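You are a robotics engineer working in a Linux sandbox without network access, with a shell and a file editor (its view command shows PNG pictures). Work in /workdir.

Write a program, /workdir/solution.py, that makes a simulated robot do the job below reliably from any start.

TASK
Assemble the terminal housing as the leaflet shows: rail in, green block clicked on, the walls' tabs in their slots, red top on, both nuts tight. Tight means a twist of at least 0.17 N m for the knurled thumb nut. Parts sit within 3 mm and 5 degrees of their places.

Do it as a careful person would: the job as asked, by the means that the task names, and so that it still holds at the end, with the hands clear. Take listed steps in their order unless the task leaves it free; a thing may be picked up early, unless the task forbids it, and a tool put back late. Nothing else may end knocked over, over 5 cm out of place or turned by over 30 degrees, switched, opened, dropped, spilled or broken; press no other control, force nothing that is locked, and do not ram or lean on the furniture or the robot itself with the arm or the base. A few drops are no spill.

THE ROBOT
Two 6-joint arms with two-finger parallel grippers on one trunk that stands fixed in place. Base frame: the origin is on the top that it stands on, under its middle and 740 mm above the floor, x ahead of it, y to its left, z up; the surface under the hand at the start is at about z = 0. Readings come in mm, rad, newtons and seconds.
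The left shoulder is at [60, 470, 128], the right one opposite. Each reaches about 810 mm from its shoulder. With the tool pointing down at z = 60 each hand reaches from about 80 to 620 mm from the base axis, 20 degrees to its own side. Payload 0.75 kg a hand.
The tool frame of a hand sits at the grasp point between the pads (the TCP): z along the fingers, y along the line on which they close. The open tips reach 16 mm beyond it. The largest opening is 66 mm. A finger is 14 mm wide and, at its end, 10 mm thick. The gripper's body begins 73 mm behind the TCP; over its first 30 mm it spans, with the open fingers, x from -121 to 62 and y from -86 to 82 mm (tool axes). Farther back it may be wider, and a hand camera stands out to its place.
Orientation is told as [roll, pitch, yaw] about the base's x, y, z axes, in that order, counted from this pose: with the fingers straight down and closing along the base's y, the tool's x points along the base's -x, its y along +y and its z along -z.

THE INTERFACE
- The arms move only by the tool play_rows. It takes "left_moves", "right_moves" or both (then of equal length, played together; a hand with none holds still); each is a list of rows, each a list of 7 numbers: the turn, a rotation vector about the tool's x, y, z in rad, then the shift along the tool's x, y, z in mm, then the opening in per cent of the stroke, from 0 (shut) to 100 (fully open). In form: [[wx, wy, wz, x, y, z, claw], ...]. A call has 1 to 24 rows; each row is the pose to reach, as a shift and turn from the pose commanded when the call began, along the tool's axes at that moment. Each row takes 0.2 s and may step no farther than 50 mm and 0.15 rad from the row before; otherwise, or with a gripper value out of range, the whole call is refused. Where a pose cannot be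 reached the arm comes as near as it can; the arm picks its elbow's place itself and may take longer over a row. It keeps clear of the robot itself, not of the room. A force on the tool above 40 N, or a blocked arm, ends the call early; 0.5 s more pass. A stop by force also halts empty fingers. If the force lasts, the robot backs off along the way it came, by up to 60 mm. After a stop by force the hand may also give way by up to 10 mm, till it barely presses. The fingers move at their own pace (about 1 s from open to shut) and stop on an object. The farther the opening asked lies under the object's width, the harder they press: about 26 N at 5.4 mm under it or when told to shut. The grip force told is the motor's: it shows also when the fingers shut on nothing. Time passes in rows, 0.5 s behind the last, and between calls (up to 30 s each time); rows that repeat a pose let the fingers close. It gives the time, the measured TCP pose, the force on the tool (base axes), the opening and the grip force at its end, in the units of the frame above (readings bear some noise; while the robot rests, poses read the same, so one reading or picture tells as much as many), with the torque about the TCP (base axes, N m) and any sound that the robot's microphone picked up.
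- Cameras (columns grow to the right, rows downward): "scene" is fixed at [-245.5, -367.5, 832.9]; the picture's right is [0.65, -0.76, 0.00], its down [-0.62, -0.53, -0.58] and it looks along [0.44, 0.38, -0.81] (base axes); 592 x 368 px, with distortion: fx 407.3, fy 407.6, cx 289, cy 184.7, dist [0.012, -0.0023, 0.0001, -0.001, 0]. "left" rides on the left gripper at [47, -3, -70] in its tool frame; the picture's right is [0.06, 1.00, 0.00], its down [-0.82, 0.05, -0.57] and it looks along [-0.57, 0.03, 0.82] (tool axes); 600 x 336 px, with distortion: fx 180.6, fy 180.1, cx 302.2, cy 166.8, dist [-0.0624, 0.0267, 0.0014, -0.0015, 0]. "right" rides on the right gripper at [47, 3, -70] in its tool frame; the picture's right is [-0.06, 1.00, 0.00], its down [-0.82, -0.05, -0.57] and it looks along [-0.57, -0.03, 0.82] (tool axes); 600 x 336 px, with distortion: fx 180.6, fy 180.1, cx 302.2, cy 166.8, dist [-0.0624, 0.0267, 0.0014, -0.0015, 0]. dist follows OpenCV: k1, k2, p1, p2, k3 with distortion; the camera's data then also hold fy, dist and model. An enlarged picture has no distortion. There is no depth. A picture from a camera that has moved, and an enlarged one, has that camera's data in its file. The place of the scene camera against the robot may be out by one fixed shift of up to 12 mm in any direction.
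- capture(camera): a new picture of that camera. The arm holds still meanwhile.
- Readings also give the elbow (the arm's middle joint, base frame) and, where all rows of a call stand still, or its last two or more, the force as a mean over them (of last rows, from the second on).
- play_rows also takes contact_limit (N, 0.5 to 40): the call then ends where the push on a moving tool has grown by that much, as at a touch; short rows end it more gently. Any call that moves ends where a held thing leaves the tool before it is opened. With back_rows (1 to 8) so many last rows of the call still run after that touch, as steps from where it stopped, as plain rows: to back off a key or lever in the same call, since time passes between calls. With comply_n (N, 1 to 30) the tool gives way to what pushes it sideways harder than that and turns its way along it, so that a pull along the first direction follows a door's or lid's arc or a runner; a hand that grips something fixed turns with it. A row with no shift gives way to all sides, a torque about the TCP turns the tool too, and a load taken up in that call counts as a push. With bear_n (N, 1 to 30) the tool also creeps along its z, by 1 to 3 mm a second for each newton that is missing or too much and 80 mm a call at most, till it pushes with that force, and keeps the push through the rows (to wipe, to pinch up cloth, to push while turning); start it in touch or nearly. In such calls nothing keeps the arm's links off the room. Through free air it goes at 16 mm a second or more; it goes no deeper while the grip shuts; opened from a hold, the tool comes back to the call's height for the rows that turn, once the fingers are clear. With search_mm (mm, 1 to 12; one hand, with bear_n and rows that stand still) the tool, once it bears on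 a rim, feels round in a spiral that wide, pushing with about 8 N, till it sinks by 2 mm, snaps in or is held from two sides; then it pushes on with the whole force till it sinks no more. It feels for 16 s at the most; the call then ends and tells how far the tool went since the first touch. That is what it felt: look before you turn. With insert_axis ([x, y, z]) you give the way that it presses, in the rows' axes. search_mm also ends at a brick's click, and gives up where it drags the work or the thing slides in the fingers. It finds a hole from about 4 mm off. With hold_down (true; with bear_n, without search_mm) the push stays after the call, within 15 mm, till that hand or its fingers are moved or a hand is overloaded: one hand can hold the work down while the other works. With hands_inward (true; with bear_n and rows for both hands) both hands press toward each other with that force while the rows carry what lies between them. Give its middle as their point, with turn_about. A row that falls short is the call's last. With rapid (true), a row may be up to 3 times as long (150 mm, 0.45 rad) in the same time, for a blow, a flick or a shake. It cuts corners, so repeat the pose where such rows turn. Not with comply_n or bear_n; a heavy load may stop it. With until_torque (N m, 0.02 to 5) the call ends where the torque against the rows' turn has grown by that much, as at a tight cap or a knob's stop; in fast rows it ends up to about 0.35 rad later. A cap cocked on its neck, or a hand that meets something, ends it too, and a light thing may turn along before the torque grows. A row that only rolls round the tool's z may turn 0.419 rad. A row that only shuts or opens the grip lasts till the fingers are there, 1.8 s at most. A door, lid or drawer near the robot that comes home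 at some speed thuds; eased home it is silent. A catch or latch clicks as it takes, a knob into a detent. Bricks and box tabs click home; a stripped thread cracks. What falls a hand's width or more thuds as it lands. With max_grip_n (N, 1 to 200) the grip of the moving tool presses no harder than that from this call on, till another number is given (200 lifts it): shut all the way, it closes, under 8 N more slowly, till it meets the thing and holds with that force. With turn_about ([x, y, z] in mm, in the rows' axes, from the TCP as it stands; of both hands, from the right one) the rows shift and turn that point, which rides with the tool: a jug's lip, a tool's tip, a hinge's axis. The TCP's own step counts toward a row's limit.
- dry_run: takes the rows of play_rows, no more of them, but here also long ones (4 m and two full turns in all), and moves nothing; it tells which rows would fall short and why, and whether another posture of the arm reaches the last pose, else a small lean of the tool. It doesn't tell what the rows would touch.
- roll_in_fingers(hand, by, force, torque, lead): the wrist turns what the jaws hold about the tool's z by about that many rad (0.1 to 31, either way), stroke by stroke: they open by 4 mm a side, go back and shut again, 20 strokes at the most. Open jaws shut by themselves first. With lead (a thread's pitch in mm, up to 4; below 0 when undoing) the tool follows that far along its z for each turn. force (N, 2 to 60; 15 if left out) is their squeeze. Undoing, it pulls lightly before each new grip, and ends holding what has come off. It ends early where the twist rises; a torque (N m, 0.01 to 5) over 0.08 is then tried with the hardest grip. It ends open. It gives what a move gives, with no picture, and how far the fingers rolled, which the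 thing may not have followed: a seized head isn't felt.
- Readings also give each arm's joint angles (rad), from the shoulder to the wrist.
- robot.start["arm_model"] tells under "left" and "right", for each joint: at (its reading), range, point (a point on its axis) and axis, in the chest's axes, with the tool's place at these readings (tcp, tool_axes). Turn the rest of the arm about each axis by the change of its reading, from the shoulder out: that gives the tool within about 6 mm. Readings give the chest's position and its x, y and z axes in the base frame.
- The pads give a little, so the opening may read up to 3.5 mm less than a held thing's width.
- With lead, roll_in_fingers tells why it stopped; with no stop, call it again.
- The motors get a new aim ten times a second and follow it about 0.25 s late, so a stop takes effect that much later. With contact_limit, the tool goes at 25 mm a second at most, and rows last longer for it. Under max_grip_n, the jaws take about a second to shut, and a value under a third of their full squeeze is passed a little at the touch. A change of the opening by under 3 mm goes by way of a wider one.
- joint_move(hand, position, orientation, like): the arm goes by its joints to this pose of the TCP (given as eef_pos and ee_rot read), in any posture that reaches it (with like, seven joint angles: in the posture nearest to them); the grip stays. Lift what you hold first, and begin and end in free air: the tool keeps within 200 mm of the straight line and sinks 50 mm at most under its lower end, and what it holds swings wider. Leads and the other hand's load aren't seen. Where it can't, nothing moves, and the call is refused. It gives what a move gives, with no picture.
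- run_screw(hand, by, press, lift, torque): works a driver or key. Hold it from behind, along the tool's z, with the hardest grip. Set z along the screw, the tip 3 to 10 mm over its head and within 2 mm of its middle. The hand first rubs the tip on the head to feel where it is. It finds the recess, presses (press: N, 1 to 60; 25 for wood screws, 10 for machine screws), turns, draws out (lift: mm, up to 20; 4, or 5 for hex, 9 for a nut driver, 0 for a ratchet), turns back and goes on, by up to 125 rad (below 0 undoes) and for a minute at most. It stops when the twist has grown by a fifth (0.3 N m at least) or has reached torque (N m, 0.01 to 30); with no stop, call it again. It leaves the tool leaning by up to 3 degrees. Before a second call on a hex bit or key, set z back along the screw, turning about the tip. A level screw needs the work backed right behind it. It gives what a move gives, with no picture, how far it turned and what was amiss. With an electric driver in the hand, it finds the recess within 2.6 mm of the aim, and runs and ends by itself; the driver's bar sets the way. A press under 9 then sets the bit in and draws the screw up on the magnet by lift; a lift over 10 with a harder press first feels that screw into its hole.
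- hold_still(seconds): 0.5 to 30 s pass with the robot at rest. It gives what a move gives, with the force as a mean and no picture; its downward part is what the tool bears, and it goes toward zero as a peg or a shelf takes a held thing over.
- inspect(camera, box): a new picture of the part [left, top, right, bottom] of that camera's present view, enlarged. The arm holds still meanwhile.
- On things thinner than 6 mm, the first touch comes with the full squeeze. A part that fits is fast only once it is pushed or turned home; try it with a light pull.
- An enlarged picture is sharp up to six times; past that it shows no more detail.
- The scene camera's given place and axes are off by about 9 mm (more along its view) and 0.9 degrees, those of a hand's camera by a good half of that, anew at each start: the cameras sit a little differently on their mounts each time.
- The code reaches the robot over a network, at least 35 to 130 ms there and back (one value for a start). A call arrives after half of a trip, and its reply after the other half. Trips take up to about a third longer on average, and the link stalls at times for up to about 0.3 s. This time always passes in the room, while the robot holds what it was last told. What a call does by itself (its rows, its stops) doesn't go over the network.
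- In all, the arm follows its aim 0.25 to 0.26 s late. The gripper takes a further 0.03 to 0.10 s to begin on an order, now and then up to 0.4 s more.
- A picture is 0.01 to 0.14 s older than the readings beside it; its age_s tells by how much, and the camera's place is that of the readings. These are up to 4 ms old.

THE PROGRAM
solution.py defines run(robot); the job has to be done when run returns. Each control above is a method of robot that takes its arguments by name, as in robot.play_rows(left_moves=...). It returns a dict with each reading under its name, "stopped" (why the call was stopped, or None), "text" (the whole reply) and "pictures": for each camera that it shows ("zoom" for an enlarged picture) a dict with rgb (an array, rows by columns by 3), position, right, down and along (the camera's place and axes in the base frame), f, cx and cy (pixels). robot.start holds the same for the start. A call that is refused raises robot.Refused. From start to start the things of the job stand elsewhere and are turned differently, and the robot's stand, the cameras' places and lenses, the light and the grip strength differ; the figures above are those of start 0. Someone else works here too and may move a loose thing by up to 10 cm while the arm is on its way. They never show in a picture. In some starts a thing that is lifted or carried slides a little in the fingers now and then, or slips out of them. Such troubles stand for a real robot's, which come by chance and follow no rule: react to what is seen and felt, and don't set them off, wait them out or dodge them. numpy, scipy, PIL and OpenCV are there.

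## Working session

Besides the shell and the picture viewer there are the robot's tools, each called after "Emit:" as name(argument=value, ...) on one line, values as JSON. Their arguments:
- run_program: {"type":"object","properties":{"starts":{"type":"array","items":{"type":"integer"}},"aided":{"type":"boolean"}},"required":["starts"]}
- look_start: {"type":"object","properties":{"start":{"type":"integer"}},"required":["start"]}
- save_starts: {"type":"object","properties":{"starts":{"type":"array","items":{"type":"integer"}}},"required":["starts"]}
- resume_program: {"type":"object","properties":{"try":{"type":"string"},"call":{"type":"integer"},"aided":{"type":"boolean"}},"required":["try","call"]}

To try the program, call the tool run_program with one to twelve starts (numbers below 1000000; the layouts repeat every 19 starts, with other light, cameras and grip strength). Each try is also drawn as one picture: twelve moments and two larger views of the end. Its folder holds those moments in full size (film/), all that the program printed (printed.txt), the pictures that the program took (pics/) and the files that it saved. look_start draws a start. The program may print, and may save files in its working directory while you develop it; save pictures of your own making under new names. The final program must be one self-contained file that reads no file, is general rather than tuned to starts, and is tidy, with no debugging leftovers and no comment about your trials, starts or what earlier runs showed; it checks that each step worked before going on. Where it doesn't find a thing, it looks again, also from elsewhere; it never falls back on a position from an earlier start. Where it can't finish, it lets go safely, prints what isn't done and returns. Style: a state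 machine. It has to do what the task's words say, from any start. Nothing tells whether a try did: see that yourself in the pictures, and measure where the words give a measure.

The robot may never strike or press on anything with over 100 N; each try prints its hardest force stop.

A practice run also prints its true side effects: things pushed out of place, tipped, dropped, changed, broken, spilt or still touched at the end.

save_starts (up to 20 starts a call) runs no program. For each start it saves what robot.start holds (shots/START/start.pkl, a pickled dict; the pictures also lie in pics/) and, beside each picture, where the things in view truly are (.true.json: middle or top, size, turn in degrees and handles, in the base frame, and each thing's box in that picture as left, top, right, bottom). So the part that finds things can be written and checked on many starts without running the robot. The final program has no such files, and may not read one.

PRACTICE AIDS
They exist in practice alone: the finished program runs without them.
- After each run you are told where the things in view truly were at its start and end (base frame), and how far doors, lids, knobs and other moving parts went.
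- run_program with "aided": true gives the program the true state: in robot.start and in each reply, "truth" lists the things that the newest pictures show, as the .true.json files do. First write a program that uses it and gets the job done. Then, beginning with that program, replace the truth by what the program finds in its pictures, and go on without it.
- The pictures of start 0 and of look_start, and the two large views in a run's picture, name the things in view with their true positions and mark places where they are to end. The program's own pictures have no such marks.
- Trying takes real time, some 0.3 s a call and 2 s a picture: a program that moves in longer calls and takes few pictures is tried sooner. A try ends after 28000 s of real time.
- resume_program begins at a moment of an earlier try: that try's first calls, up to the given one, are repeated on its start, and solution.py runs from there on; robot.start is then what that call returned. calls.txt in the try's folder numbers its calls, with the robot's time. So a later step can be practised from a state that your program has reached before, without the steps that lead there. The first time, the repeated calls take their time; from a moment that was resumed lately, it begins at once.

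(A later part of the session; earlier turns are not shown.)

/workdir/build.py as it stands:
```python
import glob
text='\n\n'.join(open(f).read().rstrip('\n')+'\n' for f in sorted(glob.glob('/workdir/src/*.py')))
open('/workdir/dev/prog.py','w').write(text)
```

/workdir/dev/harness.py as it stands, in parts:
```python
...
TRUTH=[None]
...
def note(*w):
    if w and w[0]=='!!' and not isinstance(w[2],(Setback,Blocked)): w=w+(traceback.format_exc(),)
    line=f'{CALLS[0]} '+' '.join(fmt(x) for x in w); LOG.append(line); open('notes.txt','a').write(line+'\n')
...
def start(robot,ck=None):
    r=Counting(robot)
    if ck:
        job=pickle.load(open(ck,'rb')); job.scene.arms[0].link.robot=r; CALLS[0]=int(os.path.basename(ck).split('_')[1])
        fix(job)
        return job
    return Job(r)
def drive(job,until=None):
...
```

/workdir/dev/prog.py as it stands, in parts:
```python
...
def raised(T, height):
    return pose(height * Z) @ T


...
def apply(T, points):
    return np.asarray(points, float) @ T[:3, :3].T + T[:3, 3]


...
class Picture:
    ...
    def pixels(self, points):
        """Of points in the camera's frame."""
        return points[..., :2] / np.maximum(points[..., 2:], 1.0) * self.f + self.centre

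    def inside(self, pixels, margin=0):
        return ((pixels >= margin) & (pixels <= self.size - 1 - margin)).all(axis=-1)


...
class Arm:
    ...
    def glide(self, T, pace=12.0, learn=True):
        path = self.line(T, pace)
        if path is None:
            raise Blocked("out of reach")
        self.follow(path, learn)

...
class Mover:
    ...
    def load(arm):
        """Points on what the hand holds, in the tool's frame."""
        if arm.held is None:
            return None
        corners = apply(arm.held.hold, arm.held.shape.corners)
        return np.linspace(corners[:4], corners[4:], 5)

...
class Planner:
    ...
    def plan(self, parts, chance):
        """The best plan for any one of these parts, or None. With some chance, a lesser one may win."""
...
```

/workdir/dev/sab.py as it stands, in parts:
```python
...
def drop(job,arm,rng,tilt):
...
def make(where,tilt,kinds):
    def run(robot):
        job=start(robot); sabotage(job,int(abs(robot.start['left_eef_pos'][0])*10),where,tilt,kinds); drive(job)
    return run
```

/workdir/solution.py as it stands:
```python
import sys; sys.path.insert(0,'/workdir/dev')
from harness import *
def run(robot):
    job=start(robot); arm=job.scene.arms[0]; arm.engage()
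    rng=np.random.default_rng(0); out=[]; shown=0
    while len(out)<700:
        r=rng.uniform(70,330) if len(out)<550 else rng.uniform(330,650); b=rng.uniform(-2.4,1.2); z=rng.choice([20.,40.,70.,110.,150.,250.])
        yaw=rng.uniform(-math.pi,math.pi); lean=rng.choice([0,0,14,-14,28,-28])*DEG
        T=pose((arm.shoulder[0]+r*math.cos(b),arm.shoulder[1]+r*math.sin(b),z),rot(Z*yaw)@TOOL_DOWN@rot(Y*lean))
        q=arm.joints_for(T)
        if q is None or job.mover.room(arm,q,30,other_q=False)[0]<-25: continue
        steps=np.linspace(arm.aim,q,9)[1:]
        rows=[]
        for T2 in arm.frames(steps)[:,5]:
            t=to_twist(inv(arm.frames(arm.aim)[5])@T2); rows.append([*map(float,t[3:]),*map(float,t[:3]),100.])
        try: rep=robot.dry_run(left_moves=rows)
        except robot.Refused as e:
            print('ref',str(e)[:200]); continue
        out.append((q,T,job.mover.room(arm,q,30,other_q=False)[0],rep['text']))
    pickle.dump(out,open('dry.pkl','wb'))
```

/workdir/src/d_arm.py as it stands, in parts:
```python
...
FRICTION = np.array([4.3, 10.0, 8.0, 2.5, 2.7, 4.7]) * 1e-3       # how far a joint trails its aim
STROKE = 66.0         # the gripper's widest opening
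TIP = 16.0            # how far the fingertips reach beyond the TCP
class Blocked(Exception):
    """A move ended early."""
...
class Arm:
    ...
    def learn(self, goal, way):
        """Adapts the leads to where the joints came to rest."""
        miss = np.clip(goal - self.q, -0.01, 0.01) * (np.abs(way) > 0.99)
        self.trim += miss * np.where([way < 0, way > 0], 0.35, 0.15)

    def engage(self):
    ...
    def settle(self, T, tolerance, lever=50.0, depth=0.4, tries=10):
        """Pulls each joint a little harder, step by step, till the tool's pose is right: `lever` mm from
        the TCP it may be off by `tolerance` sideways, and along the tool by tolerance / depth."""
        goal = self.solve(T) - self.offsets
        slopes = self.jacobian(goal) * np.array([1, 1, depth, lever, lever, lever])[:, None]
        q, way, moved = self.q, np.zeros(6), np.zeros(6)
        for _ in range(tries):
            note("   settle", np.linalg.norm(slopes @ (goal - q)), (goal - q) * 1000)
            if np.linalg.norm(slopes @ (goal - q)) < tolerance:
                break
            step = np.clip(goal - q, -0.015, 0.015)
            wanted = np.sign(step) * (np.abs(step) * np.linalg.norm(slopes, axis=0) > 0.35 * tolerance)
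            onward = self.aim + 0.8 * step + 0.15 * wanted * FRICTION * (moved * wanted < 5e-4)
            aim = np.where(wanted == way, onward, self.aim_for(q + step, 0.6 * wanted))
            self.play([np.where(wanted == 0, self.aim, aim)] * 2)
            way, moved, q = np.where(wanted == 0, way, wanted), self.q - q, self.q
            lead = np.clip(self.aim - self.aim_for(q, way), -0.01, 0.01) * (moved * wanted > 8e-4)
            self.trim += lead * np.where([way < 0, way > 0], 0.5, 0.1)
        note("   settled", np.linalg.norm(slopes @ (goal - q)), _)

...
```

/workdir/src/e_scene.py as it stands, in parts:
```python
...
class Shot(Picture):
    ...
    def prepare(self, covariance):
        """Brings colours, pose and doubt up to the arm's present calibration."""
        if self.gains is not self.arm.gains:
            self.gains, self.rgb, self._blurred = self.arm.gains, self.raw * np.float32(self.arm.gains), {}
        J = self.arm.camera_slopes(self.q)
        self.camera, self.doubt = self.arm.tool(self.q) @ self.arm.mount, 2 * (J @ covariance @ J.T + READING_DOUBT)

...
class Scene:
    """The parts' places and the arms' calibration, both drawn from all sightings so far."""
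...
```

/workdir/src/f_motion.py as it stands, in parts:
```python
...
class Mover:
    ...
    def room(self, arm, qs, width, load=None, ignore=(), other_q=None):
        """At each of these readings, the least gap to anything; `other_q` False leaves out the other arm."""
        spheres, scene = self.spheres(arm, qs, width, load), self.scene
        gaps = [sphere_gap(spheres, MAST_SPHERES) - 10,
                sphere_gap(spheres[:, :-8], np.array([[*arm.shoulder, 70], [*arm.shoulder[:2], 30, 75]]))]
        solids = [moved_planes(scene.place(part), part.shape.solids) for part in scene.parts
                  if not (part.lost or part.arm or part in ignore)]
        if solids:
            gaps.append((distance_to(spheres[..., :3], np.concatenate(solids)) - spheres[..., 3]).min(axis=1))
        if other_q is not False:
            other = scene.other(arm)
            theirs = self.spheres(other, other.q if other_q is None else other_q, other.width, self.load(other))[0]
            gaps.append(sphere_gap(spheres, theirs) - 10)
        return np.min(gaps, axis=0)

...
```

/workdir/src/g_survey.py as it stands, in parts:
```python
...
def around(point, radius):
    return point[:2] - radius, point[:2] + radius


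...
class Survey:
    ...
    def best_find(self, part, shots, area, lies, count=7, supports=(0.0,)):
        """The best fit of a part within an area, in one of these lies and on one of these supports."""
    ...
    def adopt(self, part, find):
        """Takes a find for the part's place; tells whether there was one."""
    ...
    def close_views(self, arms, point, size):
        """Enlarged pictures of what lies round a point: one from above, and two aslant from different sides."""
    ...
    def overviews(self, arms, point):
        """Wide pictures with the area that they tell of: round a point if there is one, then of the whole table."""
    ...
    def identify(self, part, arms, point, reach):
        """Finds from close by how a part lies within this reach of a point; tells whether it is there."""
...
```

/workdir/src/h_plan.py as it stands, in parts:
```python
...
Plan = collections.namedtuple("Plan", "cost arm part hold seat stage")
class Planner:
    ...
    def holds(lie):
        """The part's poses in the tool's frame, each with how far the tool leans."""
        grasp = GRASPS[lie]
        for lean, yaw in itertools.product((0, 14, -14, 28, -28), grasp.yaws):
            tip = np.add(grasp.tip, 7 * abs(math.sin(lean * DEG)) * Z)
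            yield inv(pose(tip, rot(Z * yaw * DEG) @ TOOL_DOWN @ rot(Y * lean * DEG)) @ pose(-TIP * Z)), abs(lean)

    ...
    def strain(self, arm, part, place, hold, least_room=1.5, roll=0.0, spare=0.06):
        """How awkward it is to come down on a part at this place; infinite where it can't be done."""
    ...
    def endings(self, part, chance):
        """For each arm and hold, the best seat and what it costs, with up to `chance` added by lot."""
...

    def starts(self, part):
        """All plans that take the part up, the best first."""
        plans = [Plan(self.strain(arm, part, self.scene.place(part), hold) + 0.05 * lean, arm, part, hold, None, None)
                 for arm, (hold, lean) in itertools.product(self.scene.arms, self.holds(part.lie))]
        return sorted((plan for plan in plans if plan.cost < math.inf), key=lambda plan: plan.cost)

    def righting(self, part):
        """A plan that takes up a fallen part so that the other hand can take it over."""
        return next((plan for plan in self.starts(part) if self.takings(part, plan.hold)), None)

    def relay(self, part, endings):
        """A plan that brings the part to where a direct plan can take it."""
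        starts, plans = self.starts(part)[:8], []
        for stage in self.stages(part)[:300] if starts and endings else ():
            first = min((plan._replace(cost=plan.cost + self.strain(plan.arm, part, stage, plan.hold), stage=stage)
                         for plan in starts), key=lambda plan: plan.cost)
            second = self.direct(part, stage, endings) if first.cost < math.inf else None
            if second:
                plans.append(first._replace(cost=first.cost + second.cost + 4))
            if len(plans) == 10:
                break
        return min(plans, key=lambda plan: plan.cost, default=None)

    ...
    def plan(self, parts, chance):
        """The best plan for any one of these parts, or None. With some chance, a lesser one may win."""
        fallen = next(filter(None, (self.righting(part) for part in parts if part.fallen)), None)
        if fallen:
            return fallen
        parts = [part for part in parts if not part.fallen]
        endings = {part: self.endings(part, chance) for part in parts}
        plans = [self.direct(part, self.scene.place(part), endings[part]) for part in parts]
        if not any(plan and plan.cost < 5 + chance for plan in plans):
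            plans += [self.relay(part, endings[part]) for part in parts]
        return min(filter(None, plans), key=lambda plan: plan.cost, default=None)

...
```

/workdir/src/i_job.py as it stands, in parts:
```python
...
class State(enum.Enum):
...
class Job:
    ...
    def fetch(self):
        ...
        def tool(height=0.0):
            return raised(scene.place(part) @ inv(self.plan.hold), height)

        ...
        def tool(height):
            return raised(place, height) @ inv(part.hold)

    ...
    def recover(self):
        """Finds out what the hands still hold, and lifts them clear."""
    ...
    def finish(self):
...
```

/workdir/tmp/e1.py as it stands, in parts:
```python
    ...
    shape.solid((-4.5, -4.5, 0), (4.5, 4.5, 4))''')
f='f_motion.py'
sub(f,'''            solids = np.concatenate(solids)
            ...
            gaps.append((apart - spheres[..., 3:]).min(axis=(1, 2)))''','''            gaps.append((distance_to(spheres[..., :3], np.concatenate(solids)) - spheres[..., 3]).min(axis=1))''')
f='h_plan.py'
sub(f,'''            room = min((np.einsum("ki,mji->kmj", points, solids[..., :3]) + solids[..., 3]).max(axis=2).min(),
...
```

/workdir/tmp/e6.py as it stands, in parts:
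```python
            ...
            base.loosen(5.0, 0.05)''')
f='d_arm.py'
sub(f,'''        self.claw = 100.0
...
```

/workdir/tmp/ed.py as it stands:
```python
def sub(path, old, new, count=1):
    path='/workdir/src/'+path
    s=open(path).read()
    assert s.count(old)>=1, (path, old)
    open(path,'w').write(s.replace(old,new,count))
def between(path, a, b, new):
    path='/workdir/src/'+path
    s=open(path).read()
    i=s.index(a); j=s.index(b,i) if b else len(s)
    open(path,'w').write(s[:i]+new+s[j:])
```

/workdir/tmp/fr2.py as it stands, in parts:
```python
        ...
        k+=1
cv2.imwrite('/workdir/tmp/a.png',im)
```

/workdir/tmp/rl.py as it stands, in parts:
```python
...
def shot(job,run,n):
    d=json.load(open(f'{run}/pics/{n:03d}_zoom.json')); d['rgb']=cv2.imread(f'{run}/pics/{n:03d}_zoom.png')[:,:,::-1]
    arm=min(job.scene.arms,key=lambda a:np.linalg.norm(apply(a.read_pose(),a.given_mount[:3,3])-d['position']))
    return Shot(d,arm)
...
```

```bash
cd /workdir; cat > tmp/e30.py <<'E'
from ed import *
sub('d_arm.py','''        miss = np.clip(goal - self.q, -0.01, 0.01) * (np.abs(way) > 0.99)
        self.trim += miss * np.where([way < 0, way > 0], 0.35, 0.15)
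''','''        miss = np.clip(goal - self.q, -0.01, 0.01) * (np.abs(way) > 0.99)
        self.trim = np.clip(self.trim + miss * np.where([way < 0, way > 0], 0.35, 0.15), -MOST_TRIM, MOST_TRIM)
''')
sub('d_arm.py','''            self.trim += lead * np.where([way < 0, way > 0], 0.5, 0.1)
''','''            self.trim = np.clip(self.trim + lead * np.where([way < 0, way > 0], 0.5, 0.1), -MOST_TRIM, MOST_TRIM)
''')
sub('d_arm.py','''            note("   settle", np.linalg.norm(slopes @ (goal - q)), (goal - q) * 1000)
            if np.linalg.norm(slopes @ (goal - q)) < tolerance:
                break
''','''            miss = np.linalg.norm(slopes @ (goal - q))
            note("   settle", miss, (goal - q) * 1000)
            if miss < tolerance:
                break
            if miss > 12:
                raise Blocked(f"the {self.name} hand does not get to its place")
''')
sub('d_arm.py','''STROKE = 66.0 ''','''MOST_TRIM = 0.018     # rad
STROKE = 66.0 ''')
sub('f_motion.py','np.array([[*arm.shoulder, 70], [*arm.shoulder[:2], 30, 75]])','np.array([[*arm.shoulder, 70], [*arm.shoulder[:2], 0, 130]])')
sub('h_plan.py','''    def starts(self, part):
        """All plans that take the part up, the best first."""
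        plans = [Plan(self.strain(arm, part, self.scene.place(part), hold) + 0.05 * lean, arm, part, hold, None, None)
                 for arm, (hold, lean) in itertools.product(self.scene.arms, self.holds(part.lie))]
''','''    def starts(self, part, chance):
        """All plans that take the part up, the best first."""
        place = self.scene.place(part)
        plans = [Plan(self.strain(arm, part, place, hold) + 0.05 * lean + chance * self.random.random(),
                      arm, part, hold, None, None)
                 for arm, (hold, lean) in itertools.product(self.scene.arms, self.holds(part.lie))]
''')
sub('h_plan.py','def righting(self, part):','def righting(self, part, chance):')
sub('h_plan.py','for plan in self.starts(part) if','for plan in self.starts(part, chance) if')
sub('h_plan.py','def relay(self, part, endings):','def relay(self, part, endings, chance):')
sub('h_plan.py','self.starts(part)[:8]','self.starts(part, chance)[:8]')
sub('h_plan.py','self.righting(part) for','self.righting(part, chance) for')
sub('h_plan.py','self.relay(part, endings[part]) for','self.relay(part, endings[part], chance) for')
E
cd tmp; python3 e30.py; cd ..; python3 build.py; cat runs/026_start[134]/notes.txt runs/025*/notes.txt | grep "settle " | awk '{print $3}' | sort -n | tail -8 | tr '\n' ' '; ls runs/026_start*/ident_* | wc -l; for r in 1 2 3 4; do echo start $r; grep -E "DROP nut|locate nut" runs/026_start$r/notes.txt | cut -c1-130 | head -24; done
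```

```text
3.01 3.04 3.08 3.39 3.42 3.73 3.75 4.75 70
start 1
67 locate nut [0.00] [[nut 1.00 [424.9 -214.7 0.0] -0.00 0.26]]
67 locate nut [0.00] [[nut 0.99 [325.3 87.8 0.0] -0.00 0.26]]
470 DROP nut [322.9 73.5 110.3] 41.52
479 locate nut [0.00] []
486 locate nut [0.00] []
486 locate nut [10.00 26.00 48.00 72.00] []
489 locate nut [0.00] []
491 locate nut [0.00] []
493 locate nut [0.00] []
511 locate nut [0.00] [[nut over 0.98 [391.4 287.5 -0.0] 0.00 0.26] [nut 0.91 [389.4 286.3 -0.0] -0.00 0.26] [nut on rim 0.85 [629
518 locate nut [0.00] [[nut over 0.98 [391.1 287.0 0.0] -0.00 0.26] [nut 0.86 [390.1 284.1 -0.0] -0.00 0.26] [nut on rim 0.66 [384
536 locate nut [0.00] [[nut 1.00 [320.5 246.5 0.0] -0.00 0.26] [nut over 0.72 [320.1 246.0 0.0] -0.00 0.26]]
543 locate nut [0.00] [[nut 0.99 [320.6 246.2 0.0] -0.00 0.26] [nut over 0.67 [322.7 249.6 0.0] -0.00 0.26]]
555 DROP nut [334.5 246.2 114.8] 42.04
564 locate nut [0.00] []
571 locate nut [0.00] [[nut 1.00 [217.1 330.0 0.0] 0.00 0.26] [nut over 0.85 [216.6 335.5 0.0] -0.00 0.26]]
start 2
65 locate nut [0.00] [[nut 0.97 [201.9 11.4 0.0] -0.00 0.26]]
65 locate nut [0.00] [[nut 0.97 [103.2 14.9 0.0] -0.00 0.26]]
978 DROP nut [195.7 0.4 113.7] 47.68
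986 locate nut [0.00] []
996 locate nut [0.00] []
996 locate nut [10.00 26.00 48.00 72.00] [[nut on rim 0.72 [3.0 -23.5 29.9] 90.10 29.95] [nut on rim 0.71 [4.0 -24.0 31.3] 90.05 3
1012 DROP nut [95.7 11.0 110.5] 24.33
1020 locate nut [0.00] [[nut on rim 0.80 [44.1 18.2 -0.0] 14.72 0.26] [nut on rim 0.76 [-5.7 -29.6 -0.0] -11.86 0.26] [nut on rim 
1026 locate nut [0.00] [[nut on rim 0.64 [61.4 38.0 0.0] 92.77 0.26]]
1026 locate nut [10.00 26.00 48.00 72.00] []
1032 locate nut [0.00] [[nut on rim 0.85 [33.8 -30.3 0.0] 126.12 0.26] [nut on rim 0.72 [70.0 32.0 0.0] 128.02 0.26] [nut on rim 0
1039 locate nut [0.00] [[nut on rim 0.69 [46.7 7.3 0.0] -2.10 0.26]]
1039 locate nut [10.00 26.00 48.00 72.00] [[nut on rim 0.72 [4.8 -25.5 35.6] 89.87 33.51] [nut on rim 0.72 [4.8 -25.4 35.4] 89.84 
1041 locate nut [0.00] [[nut on rim 0.74 [52.2 33.1 -0.0] -156.47 0.26] [nut 0.74 [66.6 33.7 0.0] 0.00 0.26] [nut on rim 0.73 [0.4
1047 locate nut [0.00] [[nut on rim 0.68 [35.0 32.3 -0.0] -7.81 0.26] [nut on rim 0.67 [61.5 38.1 0.0] 91.41 0.26] [nut on rim 0.6
1047 locate nut [10.00 26.00 48.00 72.00] [[nut on rim 0.72 [68.5 28.9 2.1] -70.43 38.77]]
1051 locate nut [0.00] [[nut on rim 0.81 [34.0 38.2 -0.0] 1.19 0.26] [nut on rim 0.73 [38.8 38.3 -0.0] -178.11 0.26] [nut on rim 0
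1059 locate nut [0.00] [[nut on rim 0.65 [66.9 39.0 0.0] 115.46 0.26] [nut on rim 0.65 [48.7 34.4 -0.0] -133.23 0.26] [nut on rim 
1059 locate nut [10.00 26.00 48.00 72.00] [[nut on rim 0.81 [4.4 30.2 47.6] -89.23 36.46] [nut on rim 0.74 [0.7 20.9 24.3] -89.71 
1061 locate nut [0.00] [[nut on rim 0.78 [50.4 26.3 0.0] 29.37 0.26] [nut on rim 0.77 [50.0 27.0 0.0] 24.41 0.26] [nut 0.73 [66.5 
1068 locate nut [0.00] [[nut on rim 0.67 [61.5 37.6 0.0] 95.49 0.26] [nut on rim 0.64 [64.8 38.7 -0.0] 129.10 0.26] [nut on rim 0.
1068 locate nut [10.00 26.00 48.00 72.00] []
start 3
60 locate nut [0.00] [[nut 0.99 [287.1 -111.2 0.0] -0.00 0.26]]
60 locate nut [0.00] [[nut 1.00 [78.7 145.3 0.0] 0.00 0.26]]
530 DROP nut [82.0 154.6 113.2] 29.94
537 locate nut [0.00] [[nut on rim 0.98 [148.1 245.4 0.0] -114.85 0.26] [nut on rim 0.97 [147.9 245.5 0.0] -114.19 0.26] [nut on r
544 locate nut [0.00] [[nut on rim 0.87 [147.8 256.0 -0.0] -114.74 0.26] [nut on rim 0.86 [147.9 256.0 -0.0] -114.88 0.26] [nut on
544 locate nut [10.00 26.00 48.00 72.00] [[nut on rim 0.94 [150.2 248.6 -5.2] -112.99 1.25] [nut on rim 0.94 [150.3 248.5 -5.3] -1
573 DROP nut [231.5 -81.9 261.8] 44.01
580 locate nut [0.00] []
587 locate nut [0.00] []
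587 locate nut [10.00 26.00 48.00 72.00] [[nut 0.90 [287.1 -111.9 0.7] 0.00 1.00]]
713 locate nut [0.00] []
720 locate nut [0.00] []
720 locate nut [10.00 26.00 48.00 72.00] []
728 locate nut [0.00] []
728 locate nut [10.00 26.00 48.00 72.00] []
731 locate nut [0.00] []
734 locate nut [0.00] []
736 locate nut [0.00] [[nut 0.71 [429.0 -108.5 0.0] -0.00 0.26]]
755 locate nut [0.00] [[nut on rim 0.69 [12.5 -48.9 0.0] -179.09 0.26] [nut on rim 0.66 [30.3 -8.7 -0.0] -152.89 0.26] [nut on rim
763 locate nut [0.00] []
763 locate nut [10.00 26.00 48.00 72.00] []
767 locate nut [0.00] []
767 locate nut [10.00 26.00 48.00 72.00] []
772 locate nut [0.00] []
start 4
62 locate nut [0.00] [[nut 1.00 [318.4 132.2 0.0] 0.00 0.26]]
62 locate nut [0.00] [[nut 0.93 [68.3 -94.9 0.0] -0.00 0.26]]
416 DROP nut [311.3 116.4 115.4] 56.87
424 locate nut [0.00] []
431 locate nut [0.00] []
431 locate nut [10.00 26.00 48.00 72.00] []
434 locate nut [0.00] []
437 locate nut [0.00] [[nut on rim 0.84 [140.4 120.4 0.0] 99.45 0.26] [nut on rim 0.83 [140.9 120.3 0.0] 103.04 0.26]]
445 locate nut [0.00] [[nut on rim 0.87 [141.4 119.9 0.0] 100.99 0.26] [nut on rim 0.84 [141.4 119.8 0.0] 100.72 0.26] [nut on rim
445 locate nut [10.00 26.00 48.00 72.00] [[nut on rim 0.93 [141.0 118.7 0.2] 100.58 1.21] [nut on rim 0.92 [141.0 118.8 0.4] 100.5
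480 DROP nut [230.2 51.7 283.9] 91.27
488 locate nut [0.00] []
495 locate nut [0.00] []
495 locate nut [10.00 26.00 48.00 72.00] []
498 locate nut [0.00] []
501 locate nut [0.00] []
503 locate nut [0.00] []
521 locate nut [0.00] [[nut on rim 0.69 [642.3 71.0 0.0] 96.39 0.26] [nut over 0.69 [648.3 65.1 0.0] 0.00 0.26] [nut 0.69 [645.2 6
530 locate nut [0.00] []
530 locate nut [10.00 26.00 48.00 72.00] []
550 locate nut [0.00] []
557 locate nut [0.00] [[nut on rim 0.75 [501.5 60.9 -0.0] 94.76 0.26] [nut on rim 0.74 [508.4 61.4 0.0] 94.27 0.26] [nut on rim 0.
557 locate nut [10.00 26.00 48.00 72.00] []
684 locate nut [0.00] []
```

```bash
cd /workdir; cat > dev/exp3.py <<'E'
"""practice only: drops nuts again and again and keeps pictures with the truth"""
from sab import *
def run(robot):
    job=start(robot); drive(job,lambda j:j.state is State.CHOOSE)
    scene,finder=job.scene,job.finder
    rng=np.random.default_rng(int(abs(robot.start['left_eef_pos'][0])*10))
    nuts=scene.parts[-2:]; seen={}
    shoot=Scene.shoot
    def shoot2(s,*a,**k):
        TRUTH[0]=None; shot=shoot(s,*a,**k); shot.truth=[t for t in (TRUTH[0] or []) if 'nut' in str(t.get('name',t))]; return shot
    Scene.shoot=shoot2
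    for k in range(7):
        try:
            plans=[p for n in nuts if n.loose and not n.missing for p in job.planner.starts(n,1.0)[:1]]
            if not plans: break
            job.plan=plans[k%len(plans)]; part=job.plan.part; arm=job.plan.arm
            job.fetch()
            if rng.random()<.5: arm.glide(raised(arm.tool(),-rng.uniform(0,50)))
            try: drop(job,arm,rng,rng.choice([.1,.4,.8]))
            except Blocked: pass
            job.recover()
            last=scene.place(part)[:3,3]*(1,1,0)
            arms=sorted(scene.arms,key=lambda a:np.linalg.norm(a.shoulder-last))
            views=[]
            for shots,area in finder.overviews(arms,last):
                views.append((shots,area))
                if area is TABLE_AREA: break
            other=next(n for n in nuts if n is not part)
            ts=[t for shots,_ in views for s in shots for t in s.truth]
            ts=[t for t in ts if other.lost or np.linalg.norm(np.array(t['middle'][:2])-scene.place(other)[:2,3])>12]
            note('TRUE',last,ts[-1] if ts else None)
            close=None
            if ts:
                point=np.array(ts[-1]['middle'])*(1,1,0)+np.r_[rng.normal(size=2)*5,0]
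                close=finder.close_views(sorted(arms,key=lambda a:np.linalg.norm(a.shoulder-point)),point,part.size+25)
            for s in [s for shots,_ in views for s in shots]+(close or []): s._blurred={}
            pickle.dump((job,part,last,views,close,point if ts else None,ts),open(f'nut_{k}.pkl','wb'))
            if not (ts and len(close)>1 and finder.adopt(part,finder.best_find(part,close,around(point,30),part.lies,2))):
                part.put(); note('LOST')
        except Exception as e:
            note('!!','X',e)
            try: job.recover()
            except Exception as e: note('!!','Y',e)
            for n in nuts:
                if n.missing and not n.lost and not n.arm: finder.identify(n,scene.arms,scene.place(n)[:3,3]*(1,1,0),25.)
    job.finish()
E
echo "import sys; sys.path.insert(0,'/workdir/dev')
from exp3 import run" > solution.py; python3 -c "
import json,glob
print(json.load(open(sorted(glob.glob('/workdir/shots/*/pics/*scene.true.json')+glob.glob('/workdir/shots/*/*/*.true.json'))[0])))" | cut -c1-900
```

```text
{'time_s': 0.0, 'things': [{'name': 'slotted housing base', 'centre': [231.0, -5.0, 40.0], 'size': [174.0, 114.0, 80.0], 'yaw': -88.0, 'tilt': 0, 'foot_top_z': [0.0, 80.0], 'box': [176, -33, 317, 75]}, {'name': 'top hat rail', 'centre': [231.0, -355.0, 10.0], 'size': [136.0, 35.0, 19.0], 'yaw': 180.0, 'tilt': 0, 'foot_top_z': [0.0, 19.0], 'box': [-525, -341, 38, 61]}, {'name': 'bent housing wall', 'centre': [242.0, 253.0, 32.0], 'size': [150.0, 44.0, 63.0], 'yaw': -73.0, 'tilt': 0, 'foot_top_z': [0.0, 63.0], 'box': [369, 19, 511, 88]}, {'name': 'bent housing wall', 'centre': [340.0, 225.0, 32.0], 'size': [150.0, 44.0, 63.0], 'yaw': 96.0, 'tilt': 0, 'foot_top_z': [0.0, 63.0], 'box': [342, 96, 442, 137]}, {'name': 'housing top',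 'centre': [318.0, -222.0, 15.0], 'size': [157.0, 97.0, 30.0], 'yaw': 178.0, 'tilt': 0, 'foot_top_z': [0.0, 30.0], 'box': [53, 13, 178, 128]}, {'name': 'terminal bl
```

```bash
cd /workdir; sed -i "s/\['middle'\]/['centre']/g" dev/exp3.py; sed -i "s/for t in (TRUTH\[0\] or \[\]) if/for t in things() if/" dev/exp3.py; cat >> dev/exp3.py <<'E'
def things():
    t=TRUTH[0] or []
    return t['things'] if isinstance(t,dict) and 'things' in t else t
E
grep -n "TRUTH" dev/exp2.py | head -3
```

```text
(no output)
```

Emit:
run_program(starts=[5,6,7], aided=true)

```text
start 5: the program ran to its end; ended at 848 s after 423 calls; force stops 0; side effects: none; picture: runs/028_start5/film.png
truly, at the start (base frame, mm): slotted housing base middle [270.0, -66.0, 40.0], turned 88.0 degrees; top hat rail middle [242.0, -323.0, 10.0], turned -44.0 degrees; bent housing wall middle [112.0, 241.0, 32.0], turned -101.0 degrees; bent housing wall middle [349.0, 163.0, 32.0], turned -49.0 degrees; housing top middle [54.0, -267.0, 15.0], turned 33.0 degrees; terminal block middle [389.0, -164.0, 16.0], turned 34.0 degrees; knurled thumb nut middle [348.0, -241.0, 8.0], turned 152.0 degrees; knurled thumb nut middle [114.0, -117.0, 8.0], turned 53.0 degrees; housing leaflet middle [564.0, -28.0, 133.0], turned -89.0 degrees
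truly, at the end (base frame, mm): slotted housing base middle [270.0, -66.0, 40.0], turned 88.0 degrees; top hat rail middle [243.0, -324.0, 10.0], turned -43.0 degrees; bent housing wall middle [112.0, 241.0, 32.0], turned -101.0 degrees; bent housing wall middle [349.0, 163.0, 32.0], turned -49.0 degrees; housing top middle [54.0, -267.0, 15.0], turned 33.0 degrees; terminal block middle [403.0, -149.0, 16.0], turned 63.0 degrees; knurled thumb nut middle [371.0, -237.0, 8.0], turned 171.0 degrees; knurled thumb nut middle [146.0, -281.0, 10.0], turned 72.0 degrees
The nut slipped from the right hand.
The nut slipped from the left hand.
The nut slipped from the right hand.
The nut slipped from the left hand.
The nut slipped from the right hand.
The nut slipped from the left hand.
Not done: rail, block, wall, wall, top, nut, nut

start 6: the program ran to its end; ended at 848 s after 401 calls; force stops 0; side effects: none; picture: runs/028_start6/film.png
truly, at the start (base frame, mm): slotted housing base middle [260.0, 63.0, 40.0], turned 158.0 degrees; top hat rail middle [413.0, -76.0, 10.0], turned -170.0 degrees; bent housing wall middle [262.0, 239.0, 32.0], turned -123.0 degrees; bent housing wall middle [432.0, 436.0, 32.0], turned -71.0 degrees; housing top middle [137.0, -235.0, 15.0], turned -166.0 degrees; terminal block middle [491.0, 189.0, 16.0], turned -42.0 degrees; knurled thumb nut middle [193.0, -119.0, 8.0], turned 33.0 degrees; knurled thumb nut middle [493.0, -186.0, 8.0], turned 177.0 degrees; housing leaflet middle [680.0, 122.0, 133.0], turned -89.0 degrees
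truly, at the end (base frame, mm): slotted housing base middle [260.0, 63.0, 40.0], turned 158.0 degrees; top hat rail middle [413.0, -76.0, 10.0], turned -170.0 degrees; bent housing wall middle [262.0, 239.0, 32.0], turned -123.0 degrees; bent housing wall middle [432.0, 436.0, 32.0], turned -71.0 degrees; housing top middle [137.0, -235.0, 15.0], turned -166.0 degrees; terminal block middle [491.0, 189.0, 16.0], turned -42.0 degrees; knurled thumb nut middle [142.0, -77.0, 10.0], turned -72.0 degrees; knurled thumb nut middle [181.0, -443.0, 11.0], turned -120.0 degrees
The nut slipped from the right hand.
The nut slipped from the right hand.
The nut slipped from the right hand.
The nut slipped from the right hand.
The nut slipped from the right hand.
The nut slipped from the right hand.
Not done: rail, block, wall, wall, top, nut, nut

start 7: the program ran to its end; ended at 816 s after 375 calls; force stops 0; side effects: none; picture: runs/028_start7/film.png
truly, at the start (base frame, mm): slotted housing base middle [141.0, 47.0, 40.0], turned 90.0 degrees; top hat rail middle [189.0, -139.0, 10.0], turned 162.0 degrees; bent housing wall middle [99.0, 284.0, 32.0], turned 94.0 degrees; bent housing wall middle [303.0, 287.0, 32.0], turned 137.0 degrees; housing top middle [296.0, -294.0, 15.0], turned -94.0 degrees; terminal block middle [270.0, 169.0, 16.0], turned 106.0 degrees; knurled thumb nut middle [328.0, -22.0, 8.0], turned -76.0 degrees; knurled thumb nut middle [376.0, 44.0, 8.0], turned 40.0 degrees; housing leaflet middle [517.0, -46.0, 133.0], turned -90.0 degrees
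truly, at the end (base frame, mm): slotted housing base middle [141.0, 47.0, 40.0], turned 90.0 degrees; top hat rail middle [189.0, -139.0, 10.0], turned 162.0 degrees; bent housing wall middle [99.0, 284.0, 32.0], turned 94.0 degrees; bent housing wall middle [303.0, 287.0, 32.0], turned 137.0 degrees; housing top middle [296.0, -294.0, 15.0], turned -94.0 degrees; terminal block middle [270.0, 169.0, 16.0], turned 106.0 degrees; knurled thumb nut middle [397.0, -69.0, 8.0], turned -33.0 degrees; knurled thumb nut middle [217.0, 116.0, 10.0], turned 138.0 degrees
The nut slipped from the left hand.
The nut slipped from the left hand.
The nut slipped from the right hand.
The nut slipped from the left hand.
The nut slipped from the right hand.
Not done: rail, block, wall, wall, top, nut, nut
```

```bash
cd /workdir; for r in 5 6 7; do echo start $r; grep -E "DROP|TRUE|LOST|!!|locate nut" runs/028_start$r/notes.txt | sed "s/'name': 'knurled thumb nut', //; s/'size'.*'yaw'/yaw/; s/'foot.*//" | cut -c1-135 | tail -n +3 | head -28; done
```

```text
start 5
69 !! X the nut is not where it was
79 locate nut [0.00] [[nut 0.99 [116.0 -61.9 0.0] 0.00 0.26] [nut over 0.64 [112.3 -60.8 0.0] 0.00 0.26]]
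93 DROP nut [355.1 -236.8 71.6] 5.67
124 TRUE [355.2 -236.6 0.0] {'centre': [349.0, -187.0, 8.0], yaw: 66.0, 'tilt': 0, 
131 locate nut [0.00] [[nut 1.00 [353.8 -185.4 0.0] 0.00 0.26]]
148 DROP nut [117.3 -61.7 103.2] 6.69
187 TRUE [117.2 -61.5 0.0] {'centre': [110.0, -60.0, 8.0], yaw: 56.0, 'tilt': 0, 
194 locate nut [0.00] [[nut 0.98 [116.2 -58.2 0.0] -0.00 0.26] [nut over 0.70 [116.2 -54.9 0.0] -0.00 0.26]]
208 DROP nut [343.3 -190.6 67.1] 23.07
242 TRUE [344.1 -190.2 0.0] {'centre': [317.0, -250.0, 8.0], yaw: -160.0, 'tilt': 0, 
249 locate nut [0.00] [[nut 0.99 [321.1 -248.0 0.0] 0.00 0.26] [nut on rim 0.64 [335.4 -249.0 -0.0] -136.47 0.26]]
265 DROP nut [115.8 -57.0 102.4] 4.24
303 TRUE [115.7 -57.4 0.0] {'centre': [110.0, -56.0, 8.0], yaw: 53.0, 'tilt': 0, 
310 locate nut [0.00] [[nut 0.97 [116.3 -55.0 0.0] -0.00 0.26] [nut over 0.69 [114.8 -52.8 0.0] 0.00 0.26]]
323 DROP nut [326.5 -262.2 114.1] 43.50
353 TRUE [326.4 -262.3 0.0] {'centre': [371.0, -237.0, 8.0], yaw: 171.0, 'tilt': 0, 
360 locate nut [0.00] [[nut 1.00 [375.5 -235.8 0.0] 0.00 0.26] [nut on rim 0.66 [389.1 -236.9 -0.0] -135.27 0.26]]
372 DROP nut [117.0 -63.5 77.7] 17.63
411 TRUE [116.4 -62.9 0.0] {'centre': [146.0, -281.0, 10.0], yaw: 72.0, 'tilt': 50, 
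420 locate nut [0.00] [[nut on rim 0.64 [153.9 -281.5 -0.0] -159.42 0.26] [nut on rim 0.63 [152.7 -286.0 0.0] 44.43 0.26]]
start 6
79 DROP nut [490.4 -179.3 68.7] 26.30
111 TRUE [490.2 -179.5 0.0] {'centre': [330.0, -239.0, 11.0], yaw: -101.0, 'tilt': 90, 
118 locate nut [0.00] [[nut on rim 0.97 [336.8 -237.5 -0.0] 168.73 0.26] [nut on rim 0.85 [336.9 -237.5 -0.0] 168.45 0.26] [nut on rim 
130 DROP nut [196.8 -120.2 105.6] 3.90
165 TRUE [197.1 -119.9 0.0] {'centre': [191.0, -120.0, 8.0], yaw: 35.0, 'tilt': 0, 
172 locate nut [0.00] [[nut 0.99 [196.7 -118.6 0.0] 0.00 0.26] [nut over 0.64 [198.1 -115.1 0.0] -0.00 0.26]]
182 DROP nut on rim [332.9 -237.1 108.0] 11.84
215 TRUE [332.6 -237.3 0.0] {'centre': [253.0, -423.0, 8.0], yaw: -134.0, 'tilt': 180, 
224 locate nut [0.00] [[nut over 0.97 [261.7 -421.5 0.0] 0.00 0.26] [nut 0.86 [259.0 -419.6 -0.0] -0.00 0.26] [nut on rim 0.67 [259.6 -
237 DROP nut [197.2 -118.2 62.2] 5.27
272 TRUE [196.9 -118.4 0.0] {'centre': [142.0, -77.0, 10.0], yaw: -72.0, 'tilt': 50, 
280 locate nut [0.00] [[nut on rim 0.67 [160.0 -78.2 -0.0] 127.55 0.26] [nut on rim 0.64 [159.1 -74.9 -0.0] -74.21 0.26]]
296 DROP nut over [260.3 -421.6 106.9] 3.43
324 TRUE [260.6 -421.7 0.0] {'centre': [245.0, -398.0, 8.0], yaw: 153.0, 'tilt': 0, 
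333 locate nut [0.00] [[nut 0.99 [252.9 -396.8 0.0] 0.00 0.26]]
335 !! X the nut is not where it was
346 locate nut [0.00] []
346 locate nut [10.00 26.00 48.00 72.00] []
359 DROP nut [243.9 -400.5 108.4] 18.89
389 TRUE [244.1 -400.4 0.0] {'centre': [181.0, -443.0, 11.0], yaw: -120.0, 'tilt': 90, 
398 locate nut [0.00] [[nut on rim 0.96 [189.4 -442.0 0.0] -29.00 0.26] [nut on rim 0.95 [189.3 -441.8 -0.0] -29.06 0.26] [nut on rim 0
start 7
81 DROP nut [381.6 51.0 52.8] 12.44
117 TRUE [382.0 52.0 0.0] {'centre': [402.0, 55.0, 8.0], yaw: -179.0, 'tilt': 180, 
124 locate nut [0.00] [[nut over 0.98 [400.5 63.8 0.0] 0.00 0.26] [nut 0.88 [401.4 66.8 -0.0] -0.00 0.26] [nut on rim 0.68 [413.2 74.0 
128 !! X the nut is not where it was
137 locate nut [0.00] [[nut 0.98 [361.6 -74.7 0.0] 0.00 0.26] [nut over 0.70 [364.3 -79.5 0.0] 0.00 0.26]]
151 DROP nut over [401.4 68.6 104.2] 18.31
185 TRUE [402.2 67.7 0.0] {'centre': [244.0, -5.0, 11.0], yaw: -170.0, 'tilt': 90, 
193 locate nut [0.00] [[nut on rim 0.96 [243.8 -1.6 0.0] 101.77 0.26] [nut on rim 0.96 [243.9 -1.6 0.0] 101.36 0.26] [nut on rim 0.73 [
204 DROP nut [361.7 -61.6 60.9] 41.77
236 TRUE [361.6 -61.5 0.0] {'centre': [337.0, -131.0, 11.0], yaw: 109.0, 'tilt': 90, 
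243 locate nut [0.00] [[nut on rim 0.95 [340.3 -124.3 0.0] -161.08 0.26] [nut on rim 0.92 [339.4 -124.3 0.0] -159.37 0.26] [nut on rim 
261 DROP nut on rim [241.8 2.9 94.9] 5.20
295 TRUE [241.7 2.4 0.0] {'centre': [217.0, 116.0, 10.0], yaw: 138.0, 'tilt': 50, 
302 locate nut [0.00] []
302 LOST
315 DROP nut on rim [347.9 -136.4 112.3] 42.42
351 TRUE [347.8 -136.9 0.0] {'centre': [217.0, 116.0, 10.0], yaw: 138.0, 'tilt': 50, 
358 locate nut [0.00] [[nut on rim 0.64 [204.5 123.7 -0.0] 12.98 0.26]]
361 !! X the nut is not where it was
372 locate nut [0.00] [[nut on rim 0.64 [206.5 124.0 0.0] 6.80 0.26]]
372 locate nut [10.00 26.00 48.00 72.00] [[nut on rim 0.82 [272.8 174.7 25.7] 16.50 18.88] [nut on rim 0.69 [259.7 178.5 30.3] -162.95 
```

```bash
cd /workdir; cat > tmp/n1.py <<'E'
from rl import *
rows=[]
for f in sorted(glob.glob('/workdir/runs/028*/nut_*.pkl')):
    job,part,last,views,close,point,ts=pickle.load(open(f,'rb'))
    t=ts[-1]
    if t['tilt'] in (0,): continue
    c=np.array(t['centre'])
    ims=[]
    wide=[s for shots,_ in views for s in shots]
    def crop(s):
        s.prepare(job.scene.covariance[s.arm]); seen=apply(inv(s.camera),c); u=s.pixels(seen)
        if not s.inside(u,3) or seen[2]<20: return None
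        r=max(int(32*s.f/seen[2]),6)
        im=cv2.getRectSubPix(np.clip(s.rgb,0,255).astype(np.uint8),(2*r,2*r),tuple(map(float,u)))
        return cv2.resize(im[:,:,::-1],(130,130),interpolation=cv2.INTER_CUBIC)
    ims=[crop(s) for s in close][:3]; ims+=[None]*(3-len(ims))
    w=[i for i in map(crop,wide) if i is not None][:6]; ims+=w+[None]*(6-len(w))
    row=np.hstack([np.zeros((130,130,3),np.uint8) if i is None else i for i in ims])
    cv2.putText(row,f"{f[-11:-4]} {t['tilt']}",(2,12),0,.45,(0,255,0))
    rows.append(row)
cv2.imwrite('/workdir/tmp/a.png',np.vstack(rows))
E
cd tmp; python3 n1.py
```

```text
(no output)
```

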